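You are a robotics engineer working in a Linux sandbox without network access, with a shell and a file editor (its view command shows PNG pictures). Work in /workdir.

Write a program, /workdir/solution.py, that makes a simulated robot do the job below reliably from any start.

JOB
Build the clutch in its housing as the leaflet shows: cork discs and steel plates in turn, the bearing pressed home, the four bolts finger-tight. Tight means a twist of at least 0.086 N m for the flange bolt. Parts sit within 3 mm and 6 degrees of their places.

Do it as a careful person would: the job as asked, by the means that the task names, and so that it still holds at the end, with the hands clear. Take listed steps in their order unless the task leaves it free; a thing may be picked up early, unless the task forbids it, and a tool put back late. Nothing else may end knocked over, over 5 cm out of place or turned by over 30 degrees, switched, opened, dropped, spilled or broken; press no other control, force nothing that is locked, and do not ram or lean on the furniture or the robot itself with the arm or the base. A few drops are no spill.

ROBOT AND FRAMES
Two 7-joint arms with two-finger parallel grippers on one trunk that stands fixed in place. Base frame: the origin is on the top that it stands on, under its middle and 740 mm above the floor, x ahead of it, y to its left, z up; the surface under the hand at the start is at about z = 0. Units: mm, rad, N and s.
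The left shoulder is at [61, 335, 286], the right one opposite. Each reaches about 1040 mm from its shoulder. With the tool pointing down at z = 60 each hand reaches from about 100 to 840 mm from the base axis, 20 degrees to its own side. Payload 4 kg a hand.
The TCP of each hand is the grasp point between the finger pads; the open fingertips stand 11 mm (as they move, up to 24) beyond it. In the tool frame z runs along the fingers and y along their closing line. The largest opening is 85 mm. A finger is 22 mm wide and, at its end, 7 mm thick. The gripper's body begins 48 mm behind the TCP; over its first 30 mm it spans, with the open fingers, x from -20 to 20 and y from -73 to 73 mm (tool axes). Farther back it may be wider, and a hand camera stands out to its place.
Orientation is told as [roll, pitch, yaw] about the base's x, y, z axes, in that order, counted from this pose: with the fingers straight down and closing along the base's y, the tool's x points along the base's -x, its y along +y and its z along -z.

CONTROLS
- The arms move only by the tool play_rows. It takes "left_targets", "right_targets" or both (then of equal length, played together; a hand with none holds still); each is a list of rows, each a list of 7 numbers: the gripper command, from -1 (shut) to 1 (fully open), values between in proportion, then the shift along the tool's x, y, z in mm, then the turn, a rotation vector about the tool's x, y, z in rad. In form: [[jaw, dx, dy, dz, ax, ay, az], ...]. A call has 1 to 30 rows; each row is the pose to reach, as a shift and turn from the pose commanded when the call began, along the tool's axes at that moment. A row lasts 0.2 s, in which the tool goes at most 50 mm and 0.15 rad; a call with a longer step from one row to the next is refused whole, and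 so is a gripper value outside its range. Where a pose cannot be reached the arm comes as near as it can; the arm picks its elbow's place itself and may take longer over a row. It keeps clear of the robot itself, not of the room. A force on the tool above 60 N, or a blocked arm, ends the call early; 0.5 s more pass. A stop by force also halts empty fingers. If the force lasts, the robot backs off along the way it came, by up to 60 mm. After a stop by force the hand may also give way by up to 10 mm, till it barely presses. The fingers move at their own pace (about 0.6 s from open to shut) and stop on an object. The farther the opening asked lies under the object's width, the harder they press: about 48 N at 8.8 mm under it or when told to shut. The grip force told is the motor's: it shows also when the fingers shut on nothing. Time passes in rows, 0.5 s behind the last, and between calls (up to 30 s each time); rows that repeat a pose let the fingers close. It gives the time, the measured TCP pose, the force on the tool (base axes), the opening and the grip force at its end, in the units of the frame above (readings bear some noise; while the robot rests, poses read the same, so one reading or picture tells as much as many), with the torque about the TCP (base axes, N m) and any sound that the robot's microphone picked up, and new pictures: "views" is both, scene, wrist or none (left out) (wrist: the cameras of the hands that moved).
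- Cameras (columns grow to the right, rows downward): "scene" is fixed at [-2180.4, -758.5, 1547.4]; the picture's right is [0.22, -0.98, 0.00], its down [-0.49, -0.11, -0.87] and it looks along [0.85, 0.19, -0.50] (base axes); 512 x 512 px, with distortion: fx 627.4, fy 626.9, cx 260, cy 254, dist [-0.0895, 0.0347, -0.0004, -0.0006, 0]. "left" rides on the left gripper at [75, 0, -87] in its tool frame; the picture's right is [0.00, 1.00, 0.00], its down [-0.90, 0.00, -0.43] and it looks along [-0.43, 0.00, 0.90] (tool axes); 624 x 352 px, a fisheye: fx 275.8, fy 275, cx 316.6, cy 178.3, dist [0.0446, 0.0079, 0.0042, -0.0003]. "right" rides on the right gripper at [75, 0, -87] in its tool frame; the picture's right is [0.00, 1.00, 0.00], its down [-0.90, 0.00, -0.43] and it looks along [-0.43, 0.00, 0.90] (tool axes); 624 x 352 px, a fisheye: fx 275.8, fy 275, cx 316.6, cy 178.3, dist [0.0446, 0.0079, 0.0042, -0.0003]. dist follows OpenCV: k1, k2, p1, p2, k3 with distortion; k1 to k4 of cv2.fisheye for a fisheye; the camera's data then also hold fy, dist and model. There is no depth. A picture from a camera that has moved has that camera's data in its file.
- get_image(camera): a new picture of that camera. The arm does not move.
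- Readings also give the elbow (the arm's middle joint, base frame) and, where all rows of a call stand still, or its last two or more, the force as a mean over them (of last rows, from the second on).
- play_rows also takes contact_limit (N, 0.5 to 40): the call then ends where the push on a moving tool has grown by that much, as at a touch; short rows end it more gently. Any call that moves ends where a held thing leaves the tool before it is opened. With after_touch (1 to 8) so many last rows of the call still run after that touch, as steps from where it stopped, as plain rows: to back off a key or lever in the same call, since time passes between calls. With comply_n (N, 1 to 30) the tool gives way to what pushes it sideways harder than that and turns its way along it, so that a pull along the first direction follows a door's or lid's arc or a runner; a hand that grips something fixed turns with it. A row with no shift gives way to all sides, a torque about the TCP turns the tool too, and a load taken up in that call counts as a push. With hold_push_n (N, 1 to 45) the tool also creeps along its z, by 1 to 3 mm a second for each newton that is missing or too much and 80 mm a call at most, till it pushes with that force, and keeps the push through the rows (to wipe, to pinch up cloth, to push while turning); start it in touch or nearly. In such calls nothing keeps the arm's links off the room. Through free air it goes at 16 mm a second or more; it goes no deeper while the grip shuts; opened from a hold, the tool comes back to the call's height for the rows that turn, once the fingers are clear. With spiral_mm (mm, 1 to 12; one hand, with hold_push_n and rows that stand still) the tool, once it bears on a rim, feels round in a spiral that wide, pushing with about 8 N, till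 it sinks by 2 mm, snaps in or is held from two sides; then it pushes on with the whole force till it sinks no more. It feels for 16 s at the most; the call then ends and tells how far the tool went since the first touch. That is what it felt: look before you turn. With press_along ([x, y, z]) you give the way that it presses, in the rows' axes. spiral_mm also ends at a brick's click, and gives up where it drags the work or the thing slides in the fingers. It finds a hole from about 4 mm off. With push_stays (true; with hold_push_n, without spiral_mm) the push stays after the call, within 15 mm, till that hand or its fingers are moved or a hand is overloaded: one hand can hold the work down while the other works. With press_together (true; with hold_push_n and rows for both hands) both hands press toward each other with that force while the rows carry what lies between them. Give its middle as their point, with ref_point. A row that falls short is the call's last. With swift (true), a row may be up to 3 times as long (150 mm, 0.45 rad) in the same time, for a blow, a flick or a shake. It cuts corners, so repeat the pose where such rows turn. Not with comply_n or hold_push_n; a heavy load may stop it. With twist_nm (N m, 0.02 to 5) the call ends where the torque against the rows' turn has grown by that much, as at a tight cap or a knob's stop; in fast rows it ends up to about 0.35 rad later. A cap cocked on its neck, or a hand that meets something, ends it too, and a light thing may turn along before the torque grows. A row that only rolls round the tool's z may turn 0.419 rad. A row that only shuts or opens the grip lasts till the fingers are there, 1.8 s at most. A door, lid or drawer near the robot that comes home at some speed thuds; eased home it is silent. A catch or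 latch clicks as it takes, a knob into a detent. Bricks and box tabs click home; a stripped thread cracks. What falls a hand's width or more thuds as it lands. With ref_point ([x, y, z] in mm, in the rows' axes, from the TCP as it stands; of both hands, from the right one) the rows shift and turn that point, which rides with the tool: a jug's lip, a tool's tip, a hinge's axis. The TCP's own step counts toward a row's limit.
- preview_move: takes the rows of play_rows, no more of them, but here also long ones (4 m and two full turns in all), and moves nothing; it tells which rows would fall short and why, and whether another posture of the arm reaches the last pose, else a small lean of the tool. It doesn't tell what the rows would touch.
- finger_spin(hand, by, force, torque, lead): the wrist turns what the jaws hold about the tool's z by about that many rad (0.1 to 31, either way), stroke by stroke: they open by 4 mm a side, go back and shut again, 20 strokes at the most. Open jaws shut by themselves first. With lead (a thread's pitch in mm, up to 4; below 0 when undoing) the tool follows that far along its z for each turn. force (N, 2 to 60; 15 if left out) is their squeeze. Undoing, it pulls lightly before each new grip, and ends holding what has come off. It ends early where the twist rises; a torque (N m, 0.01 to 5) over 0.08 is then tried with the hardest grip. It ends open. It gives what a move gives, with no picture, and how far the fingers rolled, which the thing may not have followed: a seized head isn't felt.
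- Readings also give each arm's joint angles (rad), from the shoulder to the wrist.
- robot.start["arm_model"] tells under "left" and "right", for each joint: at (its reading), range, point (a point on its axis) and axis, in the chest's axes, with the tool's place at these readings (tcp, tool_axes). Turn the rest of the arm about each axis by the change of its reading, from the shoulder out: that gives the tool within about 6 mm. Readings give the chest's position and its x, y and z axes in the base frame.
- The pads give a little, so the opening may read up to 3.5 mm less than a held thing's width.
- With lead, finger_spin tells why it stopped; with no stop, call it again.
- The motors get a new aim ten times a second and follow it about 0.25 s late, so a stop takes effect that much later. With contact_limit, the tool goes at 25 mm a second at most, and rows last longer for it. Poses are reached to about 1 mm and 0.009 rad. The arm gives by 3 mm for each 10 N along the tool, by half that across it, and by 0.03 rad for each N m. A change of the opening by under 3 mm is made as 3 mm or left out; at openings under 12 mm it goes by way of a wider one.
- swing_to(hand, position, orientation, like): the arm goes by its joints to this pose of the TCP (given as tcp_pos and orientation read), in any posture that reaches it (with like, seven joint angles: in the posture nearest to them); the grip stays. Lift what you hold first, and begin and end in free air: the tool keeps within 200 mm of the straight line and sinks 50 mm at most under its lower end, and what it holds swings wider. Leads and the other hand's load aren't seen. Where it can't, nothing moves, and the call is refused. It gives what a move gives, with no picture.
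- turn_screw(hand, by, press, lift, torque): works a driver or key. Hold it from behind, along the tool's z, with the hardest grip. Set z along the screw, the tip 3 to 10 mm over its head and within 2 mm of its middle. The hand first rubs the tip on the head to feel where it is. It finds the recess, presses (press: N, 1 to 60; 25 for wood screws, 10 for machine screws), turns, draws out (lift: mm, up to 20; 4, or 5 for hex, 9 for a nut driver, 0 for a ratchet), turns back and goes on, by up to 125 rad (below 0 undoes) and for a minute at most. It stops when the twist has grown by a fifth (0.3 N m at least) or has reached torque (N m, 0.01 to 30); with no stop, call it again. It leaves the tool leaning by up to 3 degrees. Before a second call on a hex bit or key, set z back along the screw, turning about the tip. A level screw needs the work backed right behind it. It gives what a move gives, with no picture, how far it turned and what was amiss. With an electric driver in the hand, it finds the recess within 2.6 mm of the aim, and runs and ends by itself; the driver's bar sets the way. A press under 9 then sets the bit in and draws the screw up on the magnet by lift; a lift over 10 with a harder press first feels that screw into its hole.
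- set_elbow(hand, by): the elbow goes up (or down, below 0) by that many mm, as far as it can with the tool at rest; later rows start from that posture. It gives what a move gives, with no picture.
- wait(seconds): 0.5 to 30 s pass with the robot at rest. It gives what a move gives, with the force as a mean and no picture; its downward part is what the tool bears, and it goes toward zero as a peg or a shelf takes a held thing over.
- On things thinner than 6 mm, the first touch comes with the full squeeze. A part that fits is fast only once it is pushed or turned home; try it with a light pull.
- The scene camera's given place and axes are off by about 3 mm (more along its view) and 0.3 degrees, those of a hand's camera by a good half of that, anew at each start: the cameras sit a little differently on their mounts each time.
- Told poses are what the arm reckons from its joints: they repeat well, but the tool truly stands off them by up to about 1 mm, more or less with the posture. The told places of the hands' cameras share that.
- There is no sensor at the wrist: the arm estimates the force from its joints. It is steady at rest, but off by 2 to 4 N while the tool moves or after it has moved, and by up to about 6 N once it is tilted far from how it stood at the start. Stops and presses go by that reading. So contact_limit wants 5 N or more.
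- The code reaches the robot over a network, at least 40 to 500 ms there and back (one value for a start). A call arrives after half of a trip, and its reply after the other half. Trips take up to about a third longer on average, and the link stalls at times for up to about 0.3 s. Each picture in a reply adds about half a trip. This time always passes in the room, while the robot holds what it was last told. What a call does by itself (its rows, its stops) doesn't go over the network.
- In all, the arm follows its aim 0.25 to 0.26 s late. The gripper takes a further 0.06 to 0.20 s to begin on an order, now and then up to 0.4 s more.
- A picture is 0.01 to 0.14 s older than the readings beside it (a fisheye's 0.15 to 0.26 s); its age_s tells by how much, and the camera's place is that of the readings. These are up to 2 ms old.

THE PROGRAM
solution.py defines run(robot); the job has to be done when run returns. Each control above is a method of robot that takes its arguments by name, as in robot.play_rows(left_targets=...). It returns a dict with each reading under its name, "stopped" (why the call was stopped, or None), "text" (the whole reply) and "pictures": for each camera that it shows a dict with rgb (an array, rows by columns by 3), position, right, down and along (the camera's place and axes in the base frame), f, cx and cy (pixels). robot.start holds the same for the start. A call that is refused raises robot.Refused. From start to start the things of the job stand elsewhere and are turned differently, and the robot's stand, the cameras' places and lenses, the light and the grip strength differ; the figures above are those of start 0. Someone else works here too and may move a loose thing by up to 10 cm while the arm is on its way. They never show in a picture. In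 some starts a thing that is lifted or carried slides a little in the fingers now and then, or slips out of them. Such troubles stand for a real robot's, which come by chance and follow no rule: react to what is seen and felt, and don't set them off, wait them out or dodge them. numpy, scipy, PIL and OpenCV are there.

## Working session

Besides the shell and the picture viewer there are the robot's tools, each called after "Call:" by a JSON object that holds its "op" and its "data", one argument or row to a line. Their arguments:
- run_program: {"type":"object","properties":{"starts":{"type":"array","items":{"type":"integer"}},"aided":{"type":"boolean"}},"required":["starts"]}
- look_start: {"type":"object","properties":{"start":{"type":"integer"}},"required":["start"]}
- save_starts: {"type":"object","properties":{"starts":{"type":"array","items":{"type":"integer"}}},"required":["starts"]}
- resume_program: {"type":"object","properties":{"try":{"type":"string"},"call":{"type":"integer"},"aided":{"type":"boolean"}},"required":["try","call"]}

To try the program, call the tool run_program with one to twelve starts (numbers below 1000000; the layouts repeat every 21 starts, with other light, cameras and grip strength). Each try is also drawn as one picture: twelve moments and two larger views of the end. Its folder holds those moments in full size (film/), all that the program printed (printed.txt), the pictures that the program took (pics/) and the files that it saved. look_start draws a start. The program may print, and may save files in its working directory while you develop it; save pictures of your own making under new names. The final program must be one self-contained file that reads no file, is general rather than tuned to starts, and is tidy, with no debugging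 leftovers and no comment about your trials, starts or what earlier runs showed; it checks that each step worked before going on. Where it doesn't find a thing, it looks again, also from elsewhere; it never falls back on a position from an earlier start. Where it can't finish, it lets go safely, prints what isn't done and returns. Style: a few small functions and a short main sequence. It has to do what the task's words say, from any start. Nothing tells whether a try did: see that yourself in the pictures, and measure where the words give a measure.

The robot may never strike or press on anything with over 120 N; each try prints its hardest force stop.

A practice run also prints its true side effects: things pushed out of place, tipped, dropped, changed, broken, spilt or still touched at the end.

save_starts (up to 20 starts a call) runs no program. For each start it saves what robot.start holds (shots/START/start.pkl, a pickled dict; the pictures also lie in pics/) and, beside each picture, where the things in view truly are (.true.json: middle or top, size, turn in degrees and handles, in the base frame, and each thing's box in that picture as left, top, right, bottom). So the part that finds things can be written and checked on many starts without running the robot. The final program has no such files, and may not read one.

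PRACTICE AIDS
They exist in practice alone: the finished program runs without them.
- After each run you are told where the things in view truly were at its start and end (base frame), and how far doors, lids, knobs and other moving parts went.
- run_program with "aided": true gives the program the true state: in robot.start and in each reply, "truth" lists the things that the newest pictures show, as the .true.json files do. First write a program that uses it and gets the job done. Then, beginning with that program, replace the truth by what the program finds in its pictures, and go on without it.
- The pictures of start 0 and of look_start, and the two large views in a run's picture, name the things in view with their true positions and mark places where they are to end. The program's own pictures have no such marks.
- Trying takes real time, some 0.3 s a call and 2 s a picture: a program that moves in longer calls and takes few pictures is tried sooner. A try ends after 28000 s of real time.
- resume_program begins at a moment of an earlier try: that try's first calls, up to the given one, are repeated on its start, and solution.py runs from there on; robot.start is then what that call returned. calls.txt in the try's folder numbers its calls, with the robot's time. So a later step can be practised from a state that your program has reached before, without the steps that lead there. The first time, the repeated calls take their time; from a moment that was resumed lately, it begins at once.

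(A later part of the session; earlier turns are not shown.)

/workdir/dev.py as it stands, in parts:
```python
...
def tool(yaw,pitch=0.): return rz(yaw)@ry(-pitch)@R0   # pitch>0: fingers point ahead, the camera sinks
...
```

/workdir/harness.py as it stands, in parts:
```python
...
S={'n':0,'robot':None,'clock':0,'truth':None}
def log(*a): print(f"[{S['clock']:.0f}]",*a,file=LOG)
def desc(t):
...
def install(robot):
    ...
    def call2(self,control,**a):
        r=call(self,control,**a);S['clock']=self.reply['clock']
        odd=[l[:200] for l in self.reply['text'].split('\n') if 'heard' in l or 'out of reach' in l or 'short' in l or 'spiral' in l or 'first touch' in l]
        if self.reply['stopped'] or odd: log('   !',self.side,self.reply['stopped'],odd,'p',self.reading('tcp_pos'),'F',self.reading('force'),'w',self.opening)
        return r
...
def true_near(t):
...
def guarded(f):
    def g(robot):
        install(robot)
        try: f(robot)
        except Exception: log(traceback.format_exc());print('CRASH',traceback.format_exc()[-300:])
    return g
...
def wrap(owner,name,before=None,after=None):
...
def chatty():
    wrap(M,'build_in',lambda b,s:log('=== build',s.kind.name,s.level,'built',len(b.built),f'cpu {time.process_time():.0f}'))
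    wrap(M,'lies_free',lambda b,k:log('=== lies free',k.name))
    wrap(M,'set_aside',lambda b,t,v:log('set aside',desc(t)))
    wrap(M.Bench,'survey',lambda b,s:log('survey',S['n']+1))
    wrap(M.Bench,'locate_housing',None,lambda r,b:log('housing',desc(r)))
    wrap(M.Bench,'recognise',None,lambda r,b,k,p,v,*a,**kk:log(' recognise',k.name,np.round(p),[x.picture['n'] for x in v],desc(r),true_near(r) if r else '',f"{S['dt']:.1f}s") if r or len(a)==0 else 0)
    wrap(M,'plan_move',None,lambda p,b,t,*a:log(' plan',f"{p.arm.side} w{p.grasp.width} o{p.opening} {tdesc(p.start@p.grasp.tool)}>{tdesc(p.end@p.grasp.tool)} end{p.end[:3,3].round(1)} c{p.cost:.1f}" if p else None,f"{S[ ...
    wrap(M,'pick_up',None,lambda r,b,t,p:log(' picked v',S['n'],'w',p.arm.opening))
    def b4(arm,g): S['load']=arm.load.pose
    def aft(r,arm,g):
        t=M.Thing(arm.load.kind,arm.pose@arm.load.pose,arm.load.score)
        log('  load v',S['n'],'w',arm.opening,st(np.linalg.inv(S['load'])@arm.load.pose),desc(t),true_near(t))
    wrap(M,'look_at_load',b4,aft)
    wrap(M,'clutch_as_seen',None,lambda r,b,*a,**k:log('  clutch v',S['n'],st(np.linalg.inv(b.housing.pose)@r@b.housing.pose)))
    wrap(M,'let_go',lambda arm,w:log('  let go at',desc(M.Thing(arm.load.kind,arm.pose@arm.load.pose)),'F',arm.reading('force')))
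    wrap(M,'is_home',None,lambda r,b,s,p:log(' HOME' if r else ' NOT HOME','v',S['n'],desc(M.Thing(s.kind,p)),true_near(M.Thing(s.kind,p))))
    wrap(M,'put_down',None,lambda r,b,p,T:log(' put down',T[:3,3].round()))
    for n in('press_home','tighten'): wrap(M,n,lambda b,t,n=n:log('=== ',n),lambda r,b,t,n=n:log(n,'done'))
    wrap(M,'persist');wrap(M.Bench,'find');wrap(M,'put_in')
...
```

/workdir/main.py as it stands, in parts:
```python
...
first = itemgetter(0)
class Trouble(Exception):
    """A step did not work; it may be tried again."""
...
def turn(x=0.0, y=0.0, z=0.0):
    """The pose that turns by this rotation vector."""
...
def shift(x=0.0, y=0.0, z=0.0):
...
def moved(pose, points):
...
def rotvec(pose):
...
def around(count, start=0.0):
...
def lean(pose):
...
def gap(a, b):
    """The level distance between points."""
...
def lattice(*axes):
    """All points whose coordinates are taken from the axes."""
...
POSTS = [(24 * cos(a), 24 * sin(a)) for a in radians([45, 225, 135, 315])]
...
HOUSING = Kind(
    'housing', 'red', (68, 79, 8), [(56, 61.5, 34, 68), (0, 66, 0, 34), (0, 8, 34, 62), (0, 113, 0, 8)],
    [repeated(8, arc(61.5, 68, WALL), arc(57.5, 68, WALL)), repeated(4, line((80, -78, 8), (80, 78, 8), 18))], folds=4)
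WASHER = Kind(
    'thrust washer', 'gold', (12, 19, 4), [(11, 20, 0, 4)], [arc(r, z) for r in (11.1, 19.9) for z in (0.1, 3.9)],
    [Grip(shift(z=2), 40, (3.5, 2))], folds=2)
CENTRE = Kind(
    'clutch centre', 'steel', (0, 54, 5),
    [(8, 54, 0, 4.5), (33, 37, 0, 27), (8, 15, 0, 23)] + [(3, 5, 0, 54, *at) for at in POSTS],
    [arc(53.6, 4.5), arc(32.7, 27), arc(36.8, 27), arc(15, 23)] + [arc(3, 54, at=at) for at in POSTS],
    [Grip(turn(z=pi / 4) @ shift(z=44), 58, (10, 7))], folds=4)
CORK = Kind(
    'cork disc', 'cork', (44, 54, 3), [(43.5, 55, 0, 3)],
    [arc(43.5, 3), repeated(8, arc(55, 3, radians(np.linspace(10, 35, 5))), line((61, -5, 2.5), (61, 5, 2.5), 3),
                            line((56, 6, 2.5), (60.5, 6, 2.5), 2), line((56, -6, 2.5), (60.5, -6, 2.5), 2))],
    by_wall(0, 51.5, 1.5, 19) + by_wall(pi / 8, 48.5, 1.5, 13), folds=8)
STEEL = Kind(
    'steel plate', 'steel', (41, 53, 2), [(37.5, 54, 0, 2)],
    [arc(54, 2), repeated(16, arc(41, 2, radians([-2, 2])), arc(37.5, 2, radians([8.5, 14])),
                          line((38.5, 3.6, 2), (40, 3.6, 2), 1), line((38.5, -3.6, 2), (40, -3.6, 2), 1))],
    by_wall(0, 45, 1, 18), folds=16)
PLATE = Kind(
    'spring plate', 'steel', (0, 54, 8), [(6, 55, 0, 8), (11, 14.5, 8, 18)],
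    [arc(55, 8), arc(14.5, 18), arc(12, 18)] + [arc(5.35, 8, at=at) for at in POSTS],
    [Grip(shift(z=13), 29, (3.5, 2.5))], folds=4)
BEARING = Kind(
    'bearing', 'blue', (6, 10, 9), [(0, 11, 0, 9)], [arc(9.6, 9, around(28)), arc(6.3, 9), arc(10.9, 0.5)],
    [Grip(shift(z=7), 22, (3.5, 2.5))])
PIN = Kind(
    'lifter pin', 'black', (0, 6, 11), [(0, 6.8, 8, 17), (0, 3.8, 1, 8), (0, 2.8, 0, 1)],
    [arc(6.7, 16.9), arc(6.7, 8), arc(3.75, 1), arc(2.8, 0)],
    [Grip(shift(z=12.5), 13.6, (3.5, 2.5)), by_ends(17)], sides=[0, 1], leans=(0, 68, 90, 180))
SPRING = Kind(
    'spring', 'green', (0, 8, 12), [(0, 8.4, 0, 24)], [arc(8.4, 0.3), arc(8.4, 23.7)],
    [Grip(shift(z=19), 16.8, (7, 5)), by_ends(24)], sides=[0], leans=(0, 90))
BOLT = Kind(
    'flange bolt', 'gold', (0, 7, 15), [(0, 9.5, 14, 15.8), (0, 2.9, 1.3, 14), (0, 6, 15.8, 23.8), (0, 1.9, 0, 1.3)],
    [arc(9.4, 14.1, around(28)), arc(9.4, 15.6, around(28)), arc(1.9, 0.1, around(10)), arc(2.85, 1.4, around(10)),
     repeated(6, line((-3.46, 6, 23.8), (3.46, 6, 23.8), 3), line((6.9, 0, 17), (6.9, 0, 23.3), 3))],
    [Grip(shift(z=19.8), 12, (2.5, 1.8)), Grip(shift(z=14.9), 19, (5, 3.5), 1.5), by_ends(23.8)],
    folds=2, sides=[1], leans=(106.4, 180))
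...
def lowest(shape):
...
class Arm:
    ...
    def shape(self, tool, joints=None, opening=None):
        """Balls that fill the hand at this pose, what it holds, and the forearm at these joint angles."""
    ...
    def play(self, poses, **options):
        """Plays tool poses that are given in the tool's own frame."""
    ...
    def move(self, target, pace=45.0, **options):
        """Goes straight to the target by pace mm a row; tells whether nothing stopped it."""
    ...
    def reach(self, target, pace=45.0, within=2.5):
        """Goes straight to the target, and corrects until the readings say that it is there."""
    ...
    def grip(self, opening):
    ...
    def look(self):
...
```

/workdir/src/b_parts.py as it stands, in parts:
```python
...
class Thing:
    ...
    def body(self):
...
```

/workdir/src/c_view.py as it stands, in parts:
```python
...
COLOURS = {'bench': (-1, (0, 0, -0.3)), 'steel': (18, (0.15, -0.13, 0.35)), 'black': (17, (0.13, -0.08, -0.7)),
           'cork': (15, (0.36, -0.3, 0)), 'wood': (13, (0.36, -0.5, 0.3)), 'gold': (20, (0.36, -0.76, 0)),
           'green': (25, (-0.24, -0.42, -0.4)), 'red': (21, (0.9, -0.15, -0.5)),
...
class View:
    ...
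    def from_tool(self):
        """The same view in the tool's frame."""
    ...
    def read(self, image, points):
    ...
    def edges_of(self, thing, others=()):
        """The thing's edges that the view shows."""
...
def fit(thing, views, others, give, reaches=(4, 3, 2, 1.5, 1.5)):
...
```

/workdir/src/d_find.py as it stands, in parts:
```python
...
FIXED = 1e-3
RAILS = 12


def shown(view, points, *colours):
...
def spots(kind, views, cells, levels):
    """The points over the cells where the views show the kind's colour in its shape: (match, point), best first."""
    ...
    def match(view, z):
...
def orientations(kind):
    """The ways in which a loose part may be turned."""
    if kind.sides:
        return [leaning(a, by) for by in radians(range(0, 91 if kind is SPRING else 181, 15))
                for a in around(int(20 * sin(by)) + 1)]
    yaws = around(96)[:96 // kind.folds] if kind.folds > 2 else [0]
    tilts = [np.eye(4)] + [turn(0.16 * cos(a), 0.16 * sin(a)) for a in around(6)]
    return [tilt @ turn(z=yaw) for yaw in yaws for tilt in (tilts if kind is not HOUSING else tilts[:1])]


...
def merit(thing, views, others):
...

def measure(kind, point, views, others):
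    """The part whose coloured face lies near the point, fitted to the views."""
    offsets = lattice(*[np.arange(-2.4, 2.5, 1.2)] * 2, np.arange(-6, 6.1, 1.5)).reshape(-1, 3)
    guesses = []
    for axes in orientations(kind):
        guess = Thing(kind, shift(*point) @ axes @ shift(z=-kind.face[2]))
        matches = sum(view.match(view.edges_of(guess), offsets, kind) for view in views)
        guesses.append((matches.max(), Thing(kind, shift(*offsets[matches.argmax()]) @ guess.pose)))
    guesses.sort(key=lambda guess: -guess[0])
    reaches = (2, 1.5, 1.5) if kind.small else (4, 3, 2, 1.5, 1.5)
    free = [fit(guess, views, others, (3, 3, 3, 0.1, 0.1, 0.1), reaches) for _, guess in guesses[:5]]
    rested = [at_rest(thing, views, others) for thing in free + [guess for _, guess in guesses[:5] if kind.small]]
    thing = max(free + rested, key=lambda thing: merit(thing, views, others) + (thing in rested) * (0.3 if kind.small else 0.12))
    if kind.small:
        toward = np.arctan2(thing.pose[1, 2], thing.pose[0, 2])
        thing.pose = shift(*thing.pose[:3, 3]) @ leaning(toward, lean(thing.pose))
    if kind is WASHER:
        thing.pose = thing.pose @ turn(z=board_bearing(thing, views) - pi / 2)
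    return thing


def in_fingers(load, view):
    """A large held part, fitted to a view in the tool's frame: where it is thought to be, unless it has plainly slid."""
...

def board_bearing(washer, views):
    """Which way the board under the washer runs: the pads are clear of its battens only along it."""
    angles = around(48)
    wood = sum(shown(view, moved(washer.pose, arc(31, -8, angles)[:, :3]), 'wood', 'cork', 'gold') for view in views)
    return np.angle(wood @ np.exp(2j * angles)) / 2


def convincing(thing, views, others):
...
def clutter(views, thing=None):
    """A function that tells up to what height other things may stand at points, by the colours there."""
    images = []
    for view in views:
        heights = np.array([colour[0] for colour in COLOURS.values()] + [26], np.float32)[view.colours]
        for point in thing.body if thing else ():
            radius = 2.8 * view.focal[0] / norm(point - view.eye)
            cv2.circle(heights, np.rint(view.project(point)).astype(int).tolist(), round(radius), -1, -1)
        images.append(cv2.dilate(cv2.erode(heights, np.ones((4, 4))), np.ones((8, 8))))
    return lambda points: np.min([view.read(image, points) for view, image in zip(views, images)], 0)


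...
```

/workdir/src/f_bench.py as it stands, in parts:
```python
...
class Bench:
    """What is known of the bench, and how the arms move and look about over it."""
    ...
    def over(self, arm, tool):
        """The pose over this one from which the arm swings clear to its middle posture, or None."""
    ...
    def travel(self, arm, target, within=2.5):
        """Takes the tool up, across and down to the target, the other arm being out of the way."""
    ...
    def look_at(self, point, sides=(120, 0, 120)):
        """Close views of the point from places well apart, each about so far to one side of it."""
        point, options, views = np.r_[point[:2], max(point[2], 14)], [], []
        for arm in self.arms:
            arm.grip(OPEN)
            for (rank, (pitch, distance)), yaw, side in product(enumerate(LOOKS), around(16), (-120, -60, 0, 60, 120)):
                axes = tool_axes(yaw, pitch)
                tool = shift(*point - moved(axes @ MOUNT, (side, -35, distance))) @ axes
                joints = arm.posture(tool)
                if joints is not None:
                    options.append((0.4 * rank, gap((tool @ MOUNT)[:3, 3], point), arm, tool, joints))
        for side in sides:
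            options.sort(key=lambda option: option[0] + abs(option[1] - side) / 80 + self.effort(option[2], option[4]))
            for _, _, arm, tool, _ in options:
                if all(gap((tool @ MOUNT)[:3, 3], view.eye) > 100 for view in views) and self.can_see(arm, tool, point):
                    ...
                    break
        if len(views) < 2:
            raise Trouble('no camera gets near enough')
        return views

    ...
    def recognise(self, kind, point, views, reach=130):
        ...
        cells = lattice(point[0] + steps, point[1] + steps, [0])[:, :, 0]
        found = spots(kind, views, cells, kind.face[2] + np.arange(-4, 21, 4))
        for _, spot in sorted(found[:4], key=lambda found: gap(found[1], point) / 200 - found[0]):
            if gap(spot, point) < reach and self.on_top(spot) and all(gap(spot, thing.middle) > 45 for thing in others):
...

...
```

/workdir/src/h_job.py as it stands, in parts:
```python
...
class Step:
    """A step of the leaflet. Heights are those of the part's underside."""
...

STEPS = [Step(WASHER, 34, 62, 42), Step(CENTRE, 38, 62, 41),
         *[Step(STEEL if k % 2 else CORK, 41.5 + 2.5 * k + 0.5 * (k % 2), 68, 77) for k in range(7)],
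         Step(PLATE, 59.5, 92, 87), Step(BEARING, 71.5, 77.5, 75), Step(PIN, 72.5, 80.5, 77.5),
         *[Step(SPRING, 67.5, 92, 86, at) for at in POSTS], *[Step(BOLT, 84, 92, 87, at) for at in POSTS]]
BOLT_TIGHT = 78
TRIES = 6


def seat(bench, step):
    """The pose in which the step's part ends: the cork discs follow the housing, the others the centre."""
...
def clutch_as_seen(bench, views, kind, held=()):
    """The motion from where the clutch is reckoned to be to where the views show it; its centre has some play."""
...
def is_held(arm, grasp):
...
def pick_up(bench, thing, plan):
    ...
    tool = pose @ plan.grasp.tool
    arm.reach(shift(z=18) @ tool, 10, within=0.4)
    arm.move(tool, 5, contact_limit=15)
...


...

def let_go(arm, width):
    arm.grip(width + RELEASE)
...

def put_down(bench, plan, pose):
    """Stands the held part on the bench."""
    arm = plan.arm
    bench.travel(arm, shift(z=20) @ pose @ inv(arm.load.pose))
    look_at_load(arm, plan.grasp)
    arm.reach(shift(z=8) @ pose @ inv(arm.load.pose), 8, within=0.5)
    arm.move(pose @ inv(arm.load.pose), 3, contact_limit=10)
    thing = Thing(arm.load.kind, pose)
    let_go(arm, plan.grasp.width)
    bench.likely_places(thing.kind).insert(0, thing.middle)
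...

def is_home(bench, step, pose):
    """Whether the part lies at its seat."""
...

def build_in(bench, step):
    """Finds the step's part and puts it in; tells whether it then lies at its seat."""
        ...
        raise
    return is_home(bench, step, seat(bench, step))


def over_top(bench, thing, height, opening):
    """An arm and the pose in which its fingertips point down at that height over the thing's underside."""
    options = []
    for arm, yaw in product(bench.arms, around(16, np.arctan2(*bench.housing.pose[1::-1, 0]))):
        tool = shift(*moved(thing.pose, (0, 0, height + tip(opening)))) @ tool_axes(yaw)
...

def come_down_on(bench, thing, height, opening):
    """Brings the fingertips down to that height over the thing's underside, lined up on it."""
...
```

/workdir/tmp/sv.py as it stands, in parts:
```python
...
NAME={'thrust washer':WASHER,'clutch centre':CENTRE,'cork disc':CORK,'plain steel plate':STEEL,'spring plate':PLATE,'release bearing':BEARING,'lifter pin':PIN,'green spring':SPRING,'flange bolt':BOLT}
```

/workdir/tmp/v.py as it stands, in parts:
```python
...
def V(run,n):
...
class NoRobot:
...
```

```bash
cd /workdir; python - <<'E'
def sub(p,a,b):
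    s=open(p).read();assert a in s,(p,a);open(p,'w').write(s.replace(a,b))
def between(p,a,b,new):
    s=open(p).read();i=s.index(a);j=s.index(b,i);open(p,'w').write(s[:i]+new+s[j:])
D='src/d_find.py'
sub(D,"RAILS = 12\n","RAILS = 12\nTILTS = [np.eye(4)] + [turn(0.16 * cos(a), 0.16 * sin(a)) for a in around(6)]\n")
sub(D,'''    tilts = [np.eye(4)] + [turn(0.16 * cos(a), 0.16 * sin(a)) for a in around(6)]
    return [tilt @ turn(z=yaw) for yaw in yaws for tilt in (tilts if kind is not HOUSING else tilts[:1])]''','''    return [tilt @ turn(z=yaw) for yaw in yaws for tilt in (TILTS[:1] if kind is HOUSING else TILTS)]''')
between(D,"def measure(","    rested = ",'''def best_guesses(kind, poses, offsets, views):
    """The part in each of the poses, shifted by the offset at which it best matches the views; the best first."""
    guesses = []
    for pose in poses:
        matches = sum(view.match(view.edges_of(Thing(kind, pose)), offsets, kind) for view in views)
        guesses.append(Thing(kind, shift(*offsets[matches.argmax()]) @ pose, matches.max()))
    return sorted(guesses, key=lambda guess: -guess.score)


def measure(kind, point, views, others):
    """The part whose coloured face lies near the point, fitted to the views."""
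    offsets = lattice(*[np.arange(-2.4, 2.5, 1.2)] * 2, np.arange(-6, 6.1, 1.5)).reshape(-1, 3)
    poses = [shift(*point) @ axes @ shift(z=-kind.face[2]) for axes in orientations(kind)]
    guesses = best_guesses(kind, poses, offsets, views)[:5]
    reaches = (2, 1.5, 1.5) if kind.small else (4, 3, 2, 1.5, 1.5)
    free = [fit(guess, views, others, (3, 3, 3, 0.1, 0.1, 0.1), reaches) for guess in guesses]
''')
sub(D,"for thing in free + [guess for _, guess in guesses[:5] if kind.small]]","for thing in free + guesses * kind.small]")
sub(D,"def board_bearing",'''def has_slid(load, view):
    """Whether a view in the tool's frame shows a small held part plainly elsewhere than it is thought to be."""
    steps = np.arange(-8, 8.1, 0.5)
    matches = view.match(view.edges_of(load), steps[:, None] * (1, 0, 0), load.kind)
    return matches.max() > 1.12 * matches[abs(steps) <= 1.5].max()


def over_seat(home, rise, views, others):
    """The part as it lies at its seat or up to so far above it; None if it is not there."""
    offsets = lattice([-1.5, 0, 1.5], [-1.5, 0, 1.5], np.arange(3, rise + 4, 1.5)).reshape(-1, 3)
    guesses = best_guesses(home.kind, [home.pose @ tilt for tilt in TILTS], offsets, views)[:3]
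    seated = fit(home, views, others, (0.5, 0.5, 2, 0.02, 0.02, 0.04), (3, 2, 1.5, 1.5))
    hanging = [fit(guess, views, others, (2, 2, 2, 0.08, 0.08, 0.08), (3, 2, 1.5, 1.5)) for guess in guesses]
    best = max([seated, *hanging], key=lambda thing: merit(thing, views, others) + 0.05 * (thing is seated))
    return best if convincing(best, views, others) else None


def board_bearing''')
sub(D,"np.ones((4, 4))), np.ones((8, 8)))","np.ones((4, 4))), np.ones((6, 6)))")
sub('src/c_view.py',"'wood': (13,","'wood': (12,")
F='src/f_bench.py'
sub(F,'''        if len(views) < 2:
            raise Trouble('no camera gets near enough')
        return views''','''        return views''')
sub(F,'''        found = spots(kind, views, cells, kind.face[2] + np.arange(-4, 21, 4))
''','''        found = spots(kind, views, cells, kind.face[2] + np.arange(-4, 21, 4)) if len(views) > 1 else []
''')
J='src/h_job.py'
between(J,"STEPS = [","BOLT_TIGHT",'''STEPS = [Step(WASHER, 34, 62, 42), Step(CENTRE, 38, 62, 41),
         *[Step(STEEL if k % 2 else CORK, 41.5 + 2.5 * k + 0.5 * (k % 2), 68, 77) for k in range(7)],
         Step(PLATE, 59.5, 92, 87), Step(BEARING, 71.5, 77.5, 75), Step(PIN, 72.5, 80.5, 77.5),
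         *[Step(SPRING, 67.5, 92, 86, at) for at in POSTS], *[Step(BOLT, 84, 92, 87, at) for at in POSTS]]
# The openings at which the fingertips bear on a part's face, either side of what it goes over.
STRADDLE = {WASHER: 25, CORK: 84, STEEL: 84, PLATE: 64}
''')
between(J,"    arm.reach(shift(z=18) @ tool","def let_go",'''    flush = lowest(arm.shape(tool, None, plan.grasp.width)) < thing.body[:, 2].min() + 0.6 and not kind.small
    arm.reach(shift(z=18) @ tool, 10, within=0.4)
    arm.move(shift(z=-0.8 * flush) @ tool, 5, contact_limit=15)
    if arm.pose[2, 3] > tool[2, 3] + 1.5:
        raise Trouble(f'the fingers met something beside the {kind.name}')
    miss = inv(tool) @ arm.pose
    arm.grip(0)
    if not is_held(arm, plan.grasp):
        arm.grip(plan.opening)
        raise Trouble(f'the fingers missed the {kind.name}')
    arm.load = Thing(kind, shift(-miss[0, 3], 0, -miss[2, 3]) @ inv(plan.grasp.tool))
    bench.loose.pop(kind, None)
    arm.reach(shift(z=30) @ tool, 10)


def look_at_load(arm, grasp):
    """A view from the arm. A large load is measured anew in it; a small one must not have slid."""
    kind = arm.load.kind
    if not is_held(arm, grasp):
        raise Trouble(f'the {kind.name} slipped out')
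    view = arm.look()
    if kind.radius > 50:
        arm.load = in_fingers(arm.load, view.from_tool())
    elif has_slid(arm.load, view.from_tool()):
        raise Trouble(f'the {kind.name} slid in the fingers')
    return view


''')
between(J,"def put_down","    thing = Thing(arm.load.kind, pose)",'''def put_down(bench, plan, pose):
    """Stands the held part on the bench."""
    arm = plan.arm
    bench.travel(arm, shift(z=20) @ pose @ inv(arm.load.pose))
    if arm.load.kind.radius > 50:
        look_at_load(arm, plan.grasp)
    arm.reach(shift(z=10) @ pose @ inv(arm.load.pose), 8, within=0.5)
    arm.move(pose @ inv(arm.load.pose), 3, contact_limit=10)
''')
between(J,"def is_home","def build_in",'''def rub_in(bench, hanging, home):
    """Presses on the high side of a part that hangs above its seat, and rubs it round so that it drops."""
    kind = hanging.kind
    start = hanging.pose[2, 3] + kind.face[2] + kind.radius * sin(lean(hanging.pose)) + 2
    depth = min(start - home.pose[2, 3] - kind.face[2], 12)
    toward = np.arctan2(hanging.pose[1, 2], hanging.pose[0, 2])
    yaws = [toward + side + aside for side in (pi / 2, -pi / 2) for aside in (0, 0.3, -0.3)]
    arm = come_down_on(bench, home, start - home.pose[2, 3], STRADDLE[kind], yaws)
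    arm.play([shift(sin(1.25 * k), sin(1.25 * k + 1.6), depth * k / 28) @ turn(z=0.17 * sin(0.8 * k)) for k in range(28)])
    arm.move(shift(z=40) @ arm.pose, 12)


def is_home(bench, step):
    """Whether the step's part lies at its seat, if need be after it has been rubbed in."""
    home = Thing(step.kind, seat(bench, step))
    for _ in range(4):
        views = bench.look_at(moved(home.pose, (0, 0, step.kind.height)), (60, 60))
        there = Thing(step.kind, clutch_as_seen(bench, views, step.kind, [home]) @ home.pose)
        seen = over_seat(there, step.mouth - step.level, views, bench.things)
        if seen and abs(seen.pose[2, 3] - there.pose[2, 3]) < 2:
            if step.kind is CENTRE:
                home.pose = home.pose @ turn(z=rotvec(inv(there.pose) @ seen.pose)[2])
            bench.built.append(home)
            return True
        if not seen or step.kind not in STRADDLE:
            break
        rub_in(bench, seen, home)
    return False


''')
sub(J,"return is_home(bench, step, seat(bench, step))","return is_home(bench, step)")
sub(J,"def over_top(bench, thing, height, opening):","def over_top(bench, thing, height, opening, yaws):")
sub(J,"product(bench.arms, around(16, np.arctan2(*bench.housing.pose[1::-1, 0])))","product(bench.arms, yaws)")
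sub(J,"def come_down_on(bench, thing, height, opening):","def come_down_on(bench, thing, height, opening, yaws=around(16)):")
sub(J,"over_top(bench, thing, height, opening)\n","over_top(bench, thing, height, opening, yaws)\n")
H='harness.py'
between(H,"    wrap(M,'is_home'","    wrap(M,'put_down'",'''    wrap(M,'over_seat',None,lambda r,h,*a:log('  seat v',S['n'],desc(r),true_near(r or h),f"{S['dt']:.1f}s"))
    wrap(M,'rub_in',lambda b,h,o:log('  RUB'))
    wrap(M,'is_home',None,lambda r,b,s:log(' HOME' if r else ' NOT HOME'))
''')
sub(H,"        if self.reply['stopped'] or odd:","        if S['clock']>S.get('cap',3500): raise SystemError('clock cap')\n        if self.reply['stopped'] or odd:")
sub(H,"        except Exception: log(","        except SystemError: log('CLOCK CAP')\n        except Exception: log(")
sub(H,"w{p.grasp.width} o{p.opening}","w{p.grasp.width} o{p.opening} tip{M.lowest(p.arm.shape(p.start@p.grasp.tool,None,p.grasp.width)):.1f}")
E
sh build.sh
cat > solution.py <<'E'
import sys,os;sys.path.insert(0,'/workdir')
from harness import *
chatty();M.TRIES=3;S['cap']=1100;M.print=lambda *a:log('PRINT',*a)
N=int(os.getcwd().split('start')[-1])
M.STEPS[:]=M.STEPS[:9]
if N%2:
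    for k in (M.CORK,M.STEEL):
        for g in k.grips: g.depths=g.depths[::-1]
M.lies_free_=M.lies_free;M.lies_free=lambda b,k:True if k is M.PIN and N%21 not in(5,16) else M.lies_free_(b,k)
@guarded
def run(robot):
    M.run(robot);log('END',f'cpu {time.process_time():.0f}')
E
cd tmp; cat > a.py <<'E'
from v import *
import re
for R,ns,k,lv,xy,i in (('019_start1',(58,59),STEEL,44.5,(276,0),3),('018_start1',(52,53),STEEL,44.5,(276,0),3),('019_start0',(210,211),CORK,46.5,(226,-250),4),('019_start0',(186,187),CORK,41.5,(226,-250),2),('019_start0',(36,37),WASHER,34,(226,-250),0),('019_start9',(120,121),STEEL,44.5,(276,-300),3)):
    b=Bench(NoRobot());b.housing=Thing(HOUSING,shift(*xy));vs=[V(R,n) for n in ns]
    for s in STEPS[:i]: b.built.append(Thing(s.kind,seat(b,s)))
    st=STEPS[i];home=Thing(k,seat(b,st));there=Thing(k,clutch_as_seen(b,vs,k,[home])@home.pose);t0=time.time()
    s=over_seat(there,st.mouth-st.level,vs,b.things);print(R,s and desc(s),f'{time.time()-t0:.1f}s',[(t['centre'],t['tilt']) for t in vs[1].truth if NAME.get(t['name']) is k and gap(t['centre'],xy)<20])
E
python a.py
```

```text
019_start1 steel plate [276.3  -0.3  58.6] lean 10.0 yaw 0.4 s0.84 0.7s [([276.0, 0.0, 59.0], 10)]
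018_start1 steel plate [276.    0.1  45.6] lean 0.4 yaw -0.2 s0.80 0.7s [([276.0, 0.0, 46.0], 0)]
019_start0 cork disc [ 227.2 -247.7   72.2] lean 4.2 yaw 0.9 s0.86 0.7s [([237.0, -246.0, 69.0], 4), ([226.0, -250.0, 44.0], 0), ([227.0, -247.0, 72.0], 4)]
019_start0 cork disc [ 225.8 -250.5   42.6] lean 0.5 yaw -0.2 s0.80 0.6s [([226.0, -250.0, 44.0], 0)]
019_start0 thrust washer [ 226.2 -250.4   39.2] lean 0.4 yaw 0.3 s0.76 0.4s [([226.0, -250.0, 39.0], 2)]
019_start9 steel plate [ 275.6 -300.4   57.4] lean 7.1 yaw 1.6 s0.86 0.7s [([276.0, -300.0, 58.0], 8)]
```

Call:
{"op": "run_program", "data": {
  "starts": [21,22,26,28,30,35,39,41],
  "aided": true
}}

```text
start 21: the program ran to its end; ended at 60 s after 38 calls; force stops 0; side effects: none; picture: runs/020_start21/film.png
truly, at the start (base frame, mm): thrust washer middle [368.0, 175.0, 18.0], turned -90.0 degrees; clutch centre middle [370.0, -248.0, 27.0], turned -97.0 degrees; cork disc middle [196.0, -85.0, 14.0], turned -78.0 degrees; plain steel plate middle [205.0, -411.0, 13.0], turned -82.0 degrees; cork disc middle [196.0, 65.0, 14.0], turned -60.0 degrees; plain steel plate middle [207.0, -561.0, 13.0], turned -68.0 degrees; cork disc middle [346.0, -85.0, 14.0], turned -42.0 degrees; plain steel plate middle [355.0, -409.0, 13.0], turned -54.0 degrees; cork disc middle [346.0, 65.0, 14.0], turned -24.0 degrees; spring plate middle [93.0, -513.0, 9.0], turned -134.0 degrees; lifter pin middle [198.0, -561.0, 7.0], turned 105.0 degrees; green spring middle [287.0, 243.0, 12.0], turned 49.0 degrees; green spring middle [245.0, 239.0, 12.0], turned 136.0 degrees; green spring middle [81.0, -45.0, 12.0], turned -151.0 degrees; green spring middle [-10.0, 204.0, 12.0], turned -14.0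 degrees; release bearing middle [433.0, -705.0, 5.0], turned -156.0 degrees
truly, at the end (base frame, mm): thrust washer middle [368.0, 175.0, 18.0], turned -90.0 degrees; clutch centre middle [370.0, -248.0, 27.0], turned -97.0 degrees; cork disc middle [196.0, -85.0, 14.0], turned -78.0 degrees; plain steel plate middle [205.0, -411.0, 13.0], turned -82.0 degrees; cork disc middle [196.0, 65.0, 14.0], turned -60.0 degrees; plain steel plate middle [207.0, -561.0, 13.0], turned -68.0 degrees; cork disc middle [346.0, -85.0, 14.0], turned -42.0 degrees; plain steel plate middle [355.0, -409.0, 13.0], turned -54.0 degrees; cork disc middle [346.0, 65.0, 14.0], turned -24.0 degrees; spring plate middle [93.0, -513.0, 9.0], turned -134.0 degrees; lifter pin middle [198.0, -561.0, 7.0], turned 105.0 degrees; green spring middle [287.0, 243.0, 12.0], turned 49.0 degrees; green spring middle [245.0, 239.0, 12.0], turned 136.0 degrees; green spring middle [-10.0, 204.0, 12.0], turned -14.0 degrees; release bearing middle [433.0, -705.0, 5.0], turned -156.0 degrees; flange bolt middle [302.0, -730.0, 10.0], turned 151.0 degrees
CRASH ) < 260], [])
  File "/workdir/main.py", line 568, in measure
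    rested = [at_rest(thing, views, others) for thing in free + guesses * kind.small]
                                                                ~~~~~~~~^~~~~~~~~~~~
TypeError: can't multiply sequence by non-int of type 'numpy.bool'

start 22: the program ran to its end; ended at 65 s after 38 calls; force stops 0; side effects: none; picture: runs/020_start22/film.png
truly, at the start (base frame, mm): thrust washer middle [418.0, 425.0, 18.0], turned -90.0 degrees; clutch centre middle [435.0, -23.0, 27.0], turned -90.0 degrees; cork disc middle [246.0, 165.0, 14.0], turned -78.0 degrees; plain steel plate middle [244.0, -168.0, 13.0], turned -83.0 degrees; cork disc middle [246.0, 315.0, 14.0], turned -60.0 degrees; plain steel plate middle [243.0, -318.0, 13.0], turned -69.0 degrees; cork disc middle [396.0, 165.0, 14.0], turned -42.0 degrees; plain steel plate middle [394.0, -169.0, 13.0], turned -55.0 degrees; cork disc middle [396.0, 315.0, 14.0], turned -24.0 degrees; spring plate middle [137.0, -152.0, 9.0], turned 92.0 degrees; lifter pin middle [252.0, -182.0, 7.0], turned 44.0 degrees; green spring middle [212.0, 513.0, 12.0], turned 142.0 degrees; green spring middle [501.0, 287.0, 12.0], turned 88.0 degrees; green spring middle [585.0, 388.0, 12.0], turned -111.0 degrees; green spring middle [351.0, 496.0, 12.0], turned -172.0 degrees; release bearing middle [540.0, -216.0, 5.0], turned 41.0 degrees
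truly, at the end (base frame, mm): thrust washer middle [418.0, 425.0, 18.0], turned -90.0 degrees; clutch centre middle [435.0, -23.0, 27.0], turned -90.0 degrees; cork disc middle [246.0, 165.0, 14.0], turned -78.0 degrees; plain steel plate middle [244.0, -168.0, 13.0], turned -83.0 degrees; cork disc middle [246.0, 315.0, 14.0], turned -60.0 degrees; plain steel plate middle [243.0, -318.0, 13.0], turned -69.0 degrees; cork disc middle [396.0, 165.0, 14.0], turned -42.0 degrees; plain steel plate middle [394.0, -169.0, 13.0], turned -55.0 degrees; cork disc middle [396.0, 315.0, 14.0], turned -24.0 degrees; spring plate middle [137.0, -152.0, 9.0], turned 92.0 degrees; green spring middle [212.0, 513.0, 12.0], turned 142.0 degrees; green spring middle [501.0, 287.0, 12.0], turned 88.0 degrees; green spring middle [585.0, 388.0, 12.0], turned -111.0 degrees; green spring middle [351.0, 496.0, 12.0], turned -172.0 degrees; flange bolt middle [415.0, -513.0, 10.0], turned 60.0 degrees; flange bolt middle [166.0, -483.0, 10.0], turned 5.0 degrees
CRASH ) < 260], [])
  File "/workdir/main.py", line 568, in measure
    rested = [at_rest(thing, views, others) for thing in free + guesses * kind.small]
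                                                                ~~~~~~~~^~~~~~~~~~~~
TypeError: can't multiply sequence by non-int of type 'numpy.bool'

start 26: the program ran to its end; ended at 66 s after 38 calls; force stops 0; side effects: none; picture: runs/020_start26/film.png
truly, at the start (base frame, mm): thrust washer middle [390.0, 541.0, 18.0], turned -96.0 degrees; clutch centre middle [468.0, 86.0, 27.0], turned 84.0 degrees; cork disc middle [246.0, 265.0, 14.0], turned -78.0 degrees; plain steel plate middle [246.0, -65.0, 13.0], turned -83.0 degrees; cork disc middle [246.0, 415.0, 14.0], turned -60.0 degrees; plain steel plate middle [246.0, -215.0, 13.0], turned -69.0 degrees; cork disc middle [396.0, 265.0, 14.0], turned -42.0 degrees; plain steel plate middle [396.0, -65.0, 13.0], turned -55.0 degrees; cork disc middle [396.0, 415.0, 14.0], turned -24.0 degrees; spring plate middle [374.0, -76.0, 23.0], turned -108.0 degrees; lifter pin middle [274.0, -101.0, 23.0], turned -53.0 degrees; green spring middle [295.0, 555.0, 20.0], turned -174.0 degrees; green spring middle [126.0, 558.0, 12.0], turned 1.0 degrees; green spring middle [535.0, 361.0, 12.0], turned -102.0 degrees; green spring middle [203.0, 656.0, 12.0], turned -152.0 degrees; release bearing middle [514.0, -264.0, 5.0], turned -163.0 degrees
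truly, at the end (base frame, mm): thrust washer middle [390.0, 541.0, 18.0], turned -96.0 degrees; clutch centre middle [468.0, 86.0, 27.0], turned 84.0 degrees; cork disc middle [246.0, 265.0, 14.0], turned -78.0 degrees; plain steel plate middle [246.0, -65.0, 13.0], turned -83.0 degrees; cork disc middle [246.0, 415.0, 14.0], turned -60.0 degrees; plain steel plate middle [246.0, -215.0, 13.0], turned -69.0 degrees; cork disc middle [396.0, 265.0, 14.0], turned -42.0 degrees; plain steel plate middle [396.0, -65.0, 13.0], turned -55.0 degrees; cork disc middle [396.0, 415.0, 14.0], turned -24.0 degrees; spring plate middle [374.0, -76.0, 23.0], turned -108.0 degrees; green spring middle [295.0, 555.0, 20.0], turned -174.0 degrees; green spring middle [126.0, 558.0, 12.0], turned 1.0 degrees; green spring middle [535.0, 361.0, 12.0], turned -102.0 degrees; green spring middle [203.0, 656.0, 12.0], turned -152.0 degrees; release bearing middle [514.0, -264.0, 5.0], turned -163.0 degrees; flange bolt middle [205.0, -425.0, 10.0], turned -171.0 degrees
CRASH ) < 260], [])
  File "/workdir/main.py", line 568, in measure
    rested = [at_rest(thing, views, others) for thing in free + guesses * kind.small]
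                                                                ~~~~~~~~^~~~~~~~~~~~
TypeError: can't multiply sequence by non-int of type 'numpy.bool'

start 28: the program ran to its end; ended at 59 s after 38 calls; force stops 0; side effects: none; picture: runs/020_start28/film.png
truly, at the start (base frame, mm): thrust washer middle [418.0, 125.0, 18.0], turned -90.0 degrees; clutch centre middle [440.0, -311.0, 27.0], turned -90.0 degrees; cork disc middle [246.0, -135.0, 14.0], turned -78.0 degrees; plain steel plate middle [246.0, -465.0, 13.0], turned -83.0 degrees; cork disc middle [246.0, 15.0, 14.0], turned -60.0 degrees; plain steel plate middle [246.0, -615.0, 13.0], turned -69.0 degrees; cork disc middle [396.0, -135.0, 14.0], turned -42.0 degrees; plain steel plate middle [396.0, -465.0, 13.0], turned -55.0 degrees; cork disc middle [396.0, 15.0, 14.0], turned -24.0 degrees; spring plate middle [280.0, -472.0, 23.0], turned -143.0 degrees; lifter pin middle [391.0, -374.0, 9.0], turned -107.0 degrees; green spring middle [161.0, 218.0, 12.0], turned -55.0 degrees; green spring middle [506.0, 131.0, 12.0], turned -113.0 degrees; green spring middle [88.0, -47.0, 12.0], turned 37.0 degrees; green spring middle [548.0, 32.0, 12.0], turned 149.0 degrees; release bearing middle [73.0, -687.0, 5.0], turned -55.0 degrees
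truly, at the end (base frame, mm): thrust washer middle [418.0, 125.0, 18.0], turned -90.0 degrees; clutch centre middle [440.0, -311.0, 27.0], turned -90.0 degrees; cork disc middle [246.0, -135.0, 14.0], turned -78.0 degrees; plain steel plate middle [246.0, -465.0, 13.0], turned -83.0 degrees; cork disc middle [246.0, 15.0, 14.0], turned -60.0 degrees; plain steel plate middle [246.0, -615.0, 13.0], turned -69.0 degrees; cork disc middle [396.0, -135.0, 14.0], turned -42.0 degrees; plain steel plate middle [396.0, -465.0, 13.0], turned -55.0 degrees; cork disc middle [396.0, 15.0, 14.0], turned -24.0 degrees; spring plate middle [280.0, -472.0, 23.0], turned -143.0 degrees; lifter pin middle [391.0, -374.0, 9.0], turned -107.0 degrees; green spring middle [161.0, 218.0, 12.0], turned -55.0 degrees; green spring middle [88.0, -47.0, 12.0], turned 37.0 degrees; green spring middle [548.0, 32.0, 12.0], turned 149.0 degrees; release bearing middle [73.0, -687.0, 5.0], turned -55.0 degrees; flange bolt middle [128.0, -800.0, 10.0], turned -18.0 degrees
CRASH ) < 260], [])
  File "/workdir/main.py", line 568, in measure
    rested = [at_rest(thing, views, others) for thing in free + guesses * kind.small]
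                                                                ~~~~~~~~^~~~~~~~~~~~
TypeError: can't multiply sequence by non-int of type 'numpy.bool'

start 30: the program ran to its end; ended at 66 s after 38 calls; force stops 0; side effects: none; picture: runs/020_start30/film.png
truly, at the start (base frame, mm): thrust washer middle [400.0, 149.0, 18.0], turned -87.0 degrees; clutch centre middle [427.0, -314.0, 27.0], turned -72.0 degrees; cork disc middle [246.0, -135.0, 14.0], turned -78.0 degrees; plain steel plate middle [253.0, -466.0, 13.0], turned -86.0 degrees; cork disc middle [246.0, 15.0, 14.0], turned -60.0 degrees; plain steel plate middle [245.0, -615.0, 13.0], turned -72.0 degrees; cork disc middle [396.0, -135.0, 14.0], turned -42.0 degrees; plain steel plate middle [403.0, -474.0, 13.0], turned -58.0 degrees; cork disc middle [396.0, 15.0, 14.0], turned -24.0 degrees; spring plate middle [277.0, -482.0, 23.0], turned 133.0 degrees; lifter pin middle [312.0, -753.0, 9.0], turned 81.0 degrees; green spring middle [532.0, 96.0, 12.0], turned -144.0 degrees; green spring middle [173.0, 229.0, 12.0], turned -126.0 degrees; green spring middle [535.0, 16.0, 12.0], turned -75.0 degrees; green spring middle [62.0, 93.0, 12.0], turned 10.0 degrees; release bearing middle [490.0, -588.0, 5.0], turned -70.0 degrees
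truly, at the end (base frame, mm): thrust washer middle [400.0, 149.0, 18.0], turned -87.0 degrees; clutch centre middle [427.0, -314.0, 27.0], turned -72.0 degrees; cork disc middle [246.0, -135.0, 14.0], turned -78.0 degrees; plain steel plate middle [253.0, -466.0, 13.0], turned -86.0 degrees; cork disc middle [246.0, 15.0, 14.0], turned -60.0 degrees; plain steel plate middle [245.0, -615.0, 13.0], turned -72.0 degrees; cork disc middle [396.0, -135.0, 14.0], turned -42.0 degrees; plain steel plate middle [403.0, -474.0, 13.0], turned -58.0 degrees; cork disc middle [396.0, 15.0, 14.0], turned -24.0 degrees; spring plate middle [277.0, -482.0, 23.0], turned 133.0 degrees; lifter pin middle [312.0, -753.0, 9.0], turned 81.0 degrees; green spring middle [173.0, 229.0, 12.0], turned -126.0 degrees; release bearing middle [490.0, -588.0, 5.0], turned -70.0 degrees; flange bolt middle [140.0, -846.0, 10.0], turned 131.0 degrees; flange bolt middle [82.0, -411.0, 10.0], turned 6.0 degrees; flange bolt middle [556.0, -693.0, 10.0], turned 133.0 degrees
CRASH ) < 260], [])
  File "/workdir/main.py", line 568, in measure
    rested = [at_rest(thing, views, others) for thing in free + guesses * kind.small]
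                                                                ~~~~~~~~^~~~~~~~~~~~
TypeError: can't multiply sequence by non-int of type 'numpy.bool'

start 35: the program ran to its end; ended at 61 s after 38 calls; force stops 0; side effects: none; picture: runs/020_start35/film.png
truly, at the start (base frame, mm): thrust washer middle [418.0, 125.0, 18.0], turned -90.0 degrees; clutch centre middle [467.0, -311.0, 27.0], turned -86.0 degrees; cork disc middle [246.0, -135.0, 14.0], turned -78.0 degrees; plain steel plate middle [246.0, -465.0, 13.0], turned -83.0 degrees; cork disc middle [246.0, 15.0, 14.0], turned -60.0 degrees; plain steel plate middle [246.0, -615.0, 13.0], turned -69.0 degrees; cork disc middle [396.0, -135.0, 14.0], turned -42.0 degrees; plain steel plate middle [396.0, -465.0, 13.0], turned -55.0 degrees; cork disc middle [396.0, 15.0, 14.0], turned -24.0 degrees; spring plate middle [169.0, -501.0, 17.0], turned 128.0 degrees; lifter pin middle [479.0, -413.0, 9.0], turned 155.0 degrees; green spring middle [53.0, -67.0, 12.0], turned 0.0 degrees; green spring middle [530.0, 30.0, 12.0], turned -45.0 degrees; green spring middle [269.0, 208.0, 12.0], turned 137.0 degrees; green spring middle [31.0, 98.0, 12.0], turned 15.0 degrees; release bearing middle [269.0, -827.0, 5.0], turned -44.0 degrees
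truly, at the end (base frame, mm): thrust washer middle [418.0, 125.0, 18.0], turned -90.0 degrees; clutch centre middle [467.0, -311.0, 27.0], turned -86.0 degrees; cork disc middle [246.0, -135.0, 14.0], turned -78.0 degrees; plain steel plate middle [246.0, -465.0, 13.0], turned -83.0 degrees; cork disc middle [246.0, 15.0, 14.0], turned -60.0 degrees; plain steel plate middle [246.0, -615.0, 13.0], turned -69.0 degrees; cork disc middle [396.0, -135.0, 14.0], turned -42.0 degrees; plain steel plate middle [396.0, -465.0, 13.0], turned -55.0 degrees; cork disc middle [396.0, 15.0, 14.0], turned -24.0 degrees; spring plate middle [169.0, -501.0, 17.0], turned 128.0 degrees; lifter pin middle [479.0, -413.0, 9.0], turned 155.0 degrees; green spring middle [53.0, -67.0, 12.0], turned 0.0 degrees; green spring middle [530.0, 30.0, 12.0], turned -45.0 degrees; green spring middle [269.0, 208.0, 12.0], turned 137.0 degrees; green spring middle [31.0, 98.0, 12.0], turned 15.0 degrees; release bearing middle [269.0, -827.0, 5.0], turned -44.0 degrees
CRASH ) < 260], [])
  File "/workdir/main.py", line 568, in measure
    rested = [at_rest(thing, views, others) for thing in free + guesses * kind.small]
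                                                                ~~~~~~~~^~~~~~~~~~~~
TypeError: can't multiply sequence by non-int of type 'numpy.bool'

start 39: the program ran to its end; ended at 58 s after 38 calls; force stops 0; side effects: none; picture: runs/020_start39/film.png
truly, at the start (base frame, mm): thrust washer middle [424.0, 278.0, 18.0], turned -93.0 degrees; clutch centre middle [391.0, -152.0, 27.0], turned 174.0 degrees; cork disc middle [196.0, 15.0, 14.0], turned -78.0 degrees; plain steel plate middle [196.0, -315.0, 13.0], turned -83.0 degrees; cork disc middle [196.0, 165.0, 14.0], turned -60.0 degrees; plain steel plate middle [196.0, -465.0, 13.0], turned -69.0 degrees; cork disc middle [346.0, 15.0, 14.0], turned -42.0 degrees; plain steel plate middle [345.0, -315.0, 13.0], turned -55.0 degrees; cork disc middle [346.0, 165.0, 14.0], turned -24.0 degrees; spring plate middle [419.0, -336.0, 18.0], turned -134.0 degrees; lifter pin middle [496.0, -546.0, 9.0], turned -89.0 degrees; green spring middle [383.0, 382.0, 12.0], turned -162.0 degrees; green spring middle [227.0, 413.0, 12.0], turned -95.0 degrees; green spring middle [7.0, 124.0, 12.0], turned -90.0 degrees; green spring middle [199.0, 354.0, 12.0], turned 117.0 degrees; release bearing middle [93.0, -409.0, 5.0], turned -4.0 degrees
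truly, at the end (base frame, mm): thrust washer middle [424.0, 278.0, 18.0], turned -93.0 degrees; clutch centre middle [391.0, -152.0, 27.0], turned 174.0 degrees; cork disc middle [196.0, 15.0, 14.0], turned -78.0 degrees; plain steel plate middle [196.0, -315.0, 13.0], turned -83.0 degrees; cork disc middle [196.0, 165.0, 14.0], turned -60.0 degrees; plain steel plate middle [196.0, -465.0, 13.0], turned -69.0 degrees; cork disc middle [346.0, 15.0, 14.0], turned -42.0 degrees; plain steel plate middle [345.0, -315.0, 13.0], turned -55.0 degrees; cork disc middle [346.0, 165.0, 14.0], turned -24.0 degrees; spring plate middle [419.0, -336.0, 18.0], turned -134.0 degrees; lifter pin middle [496.0, -546.0, 9.0], turned -89.0 degrees; green spring middle [383.0, 382.0, 12.0], turned -162.0 degrees; green spring middle [227.0, 413.0, 12.0], turned -95.0 degrees; green spring middle [7.0, 124.0, 12.0], turned -90.0 degrees; green spring middle [199.0, 354.0, 12.0], turned 117.0 degrees; release bearing middle [93.0, -409.0, 5.0], turned -4.0 degrees
CRASH ) < 260], [])
  File "/workdir/main.py", line 568, in measure
    rested = [at_rest(thing, views, others) for thing in free + guesses * kind.small]
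                                                                ~~~~~~~~^~~~~~~~~~~~
TypeError: can't multiply sequence by non-int of type 'numpy.bool'

start 41: the program ran to its end; ended at 62 s after 38 calls; force stops 0; side effects: none; picture: runs/020_start41/film.png
truly, at the start (base frame, mm): thrust washer middle [465.0, 251.0, 18.0], turned -87.0 degrees; clutch centre middle [467.0, -196.0, 27.0], turned 97.0 degrees; cork disc middle [246.0, -35.0, 14.0], turned -78.0 degrees; plain steel plate middle [246.0, -365.0, 13.0], turned -83.0 degrees; cork disc middle [246.0, 115.0, 14.0], turned -60.0 degrees; plain steel plate middle [246.0, -515.0, 13.0], turned -69.0 degrees; cork disc middle [396.0, -35.0, 14.0], turned -42.0 degrees; plain steel plate middle [396.0, -365.0, 13.0], turned -55.0 degrees; cork disc middle [396.0, 115.0, 14.0], turned -24.0 degrees; spring plate middle [378.0, -386.0, 23.0], turned 67.0 degrees; green spring middle [120.0, 256.0, 12.0], turned -134.0 degrees; green spring middle [368.0, 338.0, 12.0], turned -157.0 degrees; green spring middle [24.0, 114.0, 12.0], turned 57.0 degrees; green spring middle [521.0, 43.0, 12.0], turned -85.0 degrees; release bearing middle [497.0, -588.0, 5.0], turned 153.0 degrees; flange bolt middle [588.0, -610.0, 10.0], turned -159.0 degrees
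truly, at the end (base frame, mm): thrust washer middle [465.0, 251.0, 18.0], turned -87.0 degrees; cork disc middle [246.0, -35.0, 14.0], turned -78.0 degrees; plain steel plate middle [246.0, -365.0, 13.0], turned -83.0 degrees; cork disc middle [246.0, 115.0, 14.0], turned -60.0 degrees; plain steel plate middle [246.0, -515.0, 13.0], turned -69.0 degrees; cork disc middle [396.0, -35.0, 14.0], turned -42.0 degrees; plain steel plate middle [396.0, -365.0, 13.0], turned -55.0 degrees; cork disc middle [396.0, 115.0, 14.0], turned -24.0 degrees; spring plate middle [378.0, -386.0, 23.0], turned 67.0 degrees; lifter pin middle [169.0, -713.0, 9.0], turned 176.0 degrees; green spring middle [120.0, 256.0, 12.0], turned -134.0 degrees; green spring middle [368.0, 338.0, 12.0], turned -157.0 degrees; green spring middle [24.0, 114.0, 12.0], turned 57.0 degrees; release bearing middle [497.0, -588.0, 5.0], turned 153.0 degrees; flange bolt middle [588.0, -610.0, 10.0], turned -159.0 degrees; flange bolt middle [75.0, -515.0, 10.0], turned -67.0 degrees
CRASH ) < 260], [])
  File "/workdir/main.py", line 568, in measure
    rested = [at_rest(thing, views, others) for thing in free + guesses * kind.small]
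                                                                ~~~~~~~~^~~~~~~~~~~~
TypeError: can't multiply sequence by non-int of type 'numpy.bool'
```

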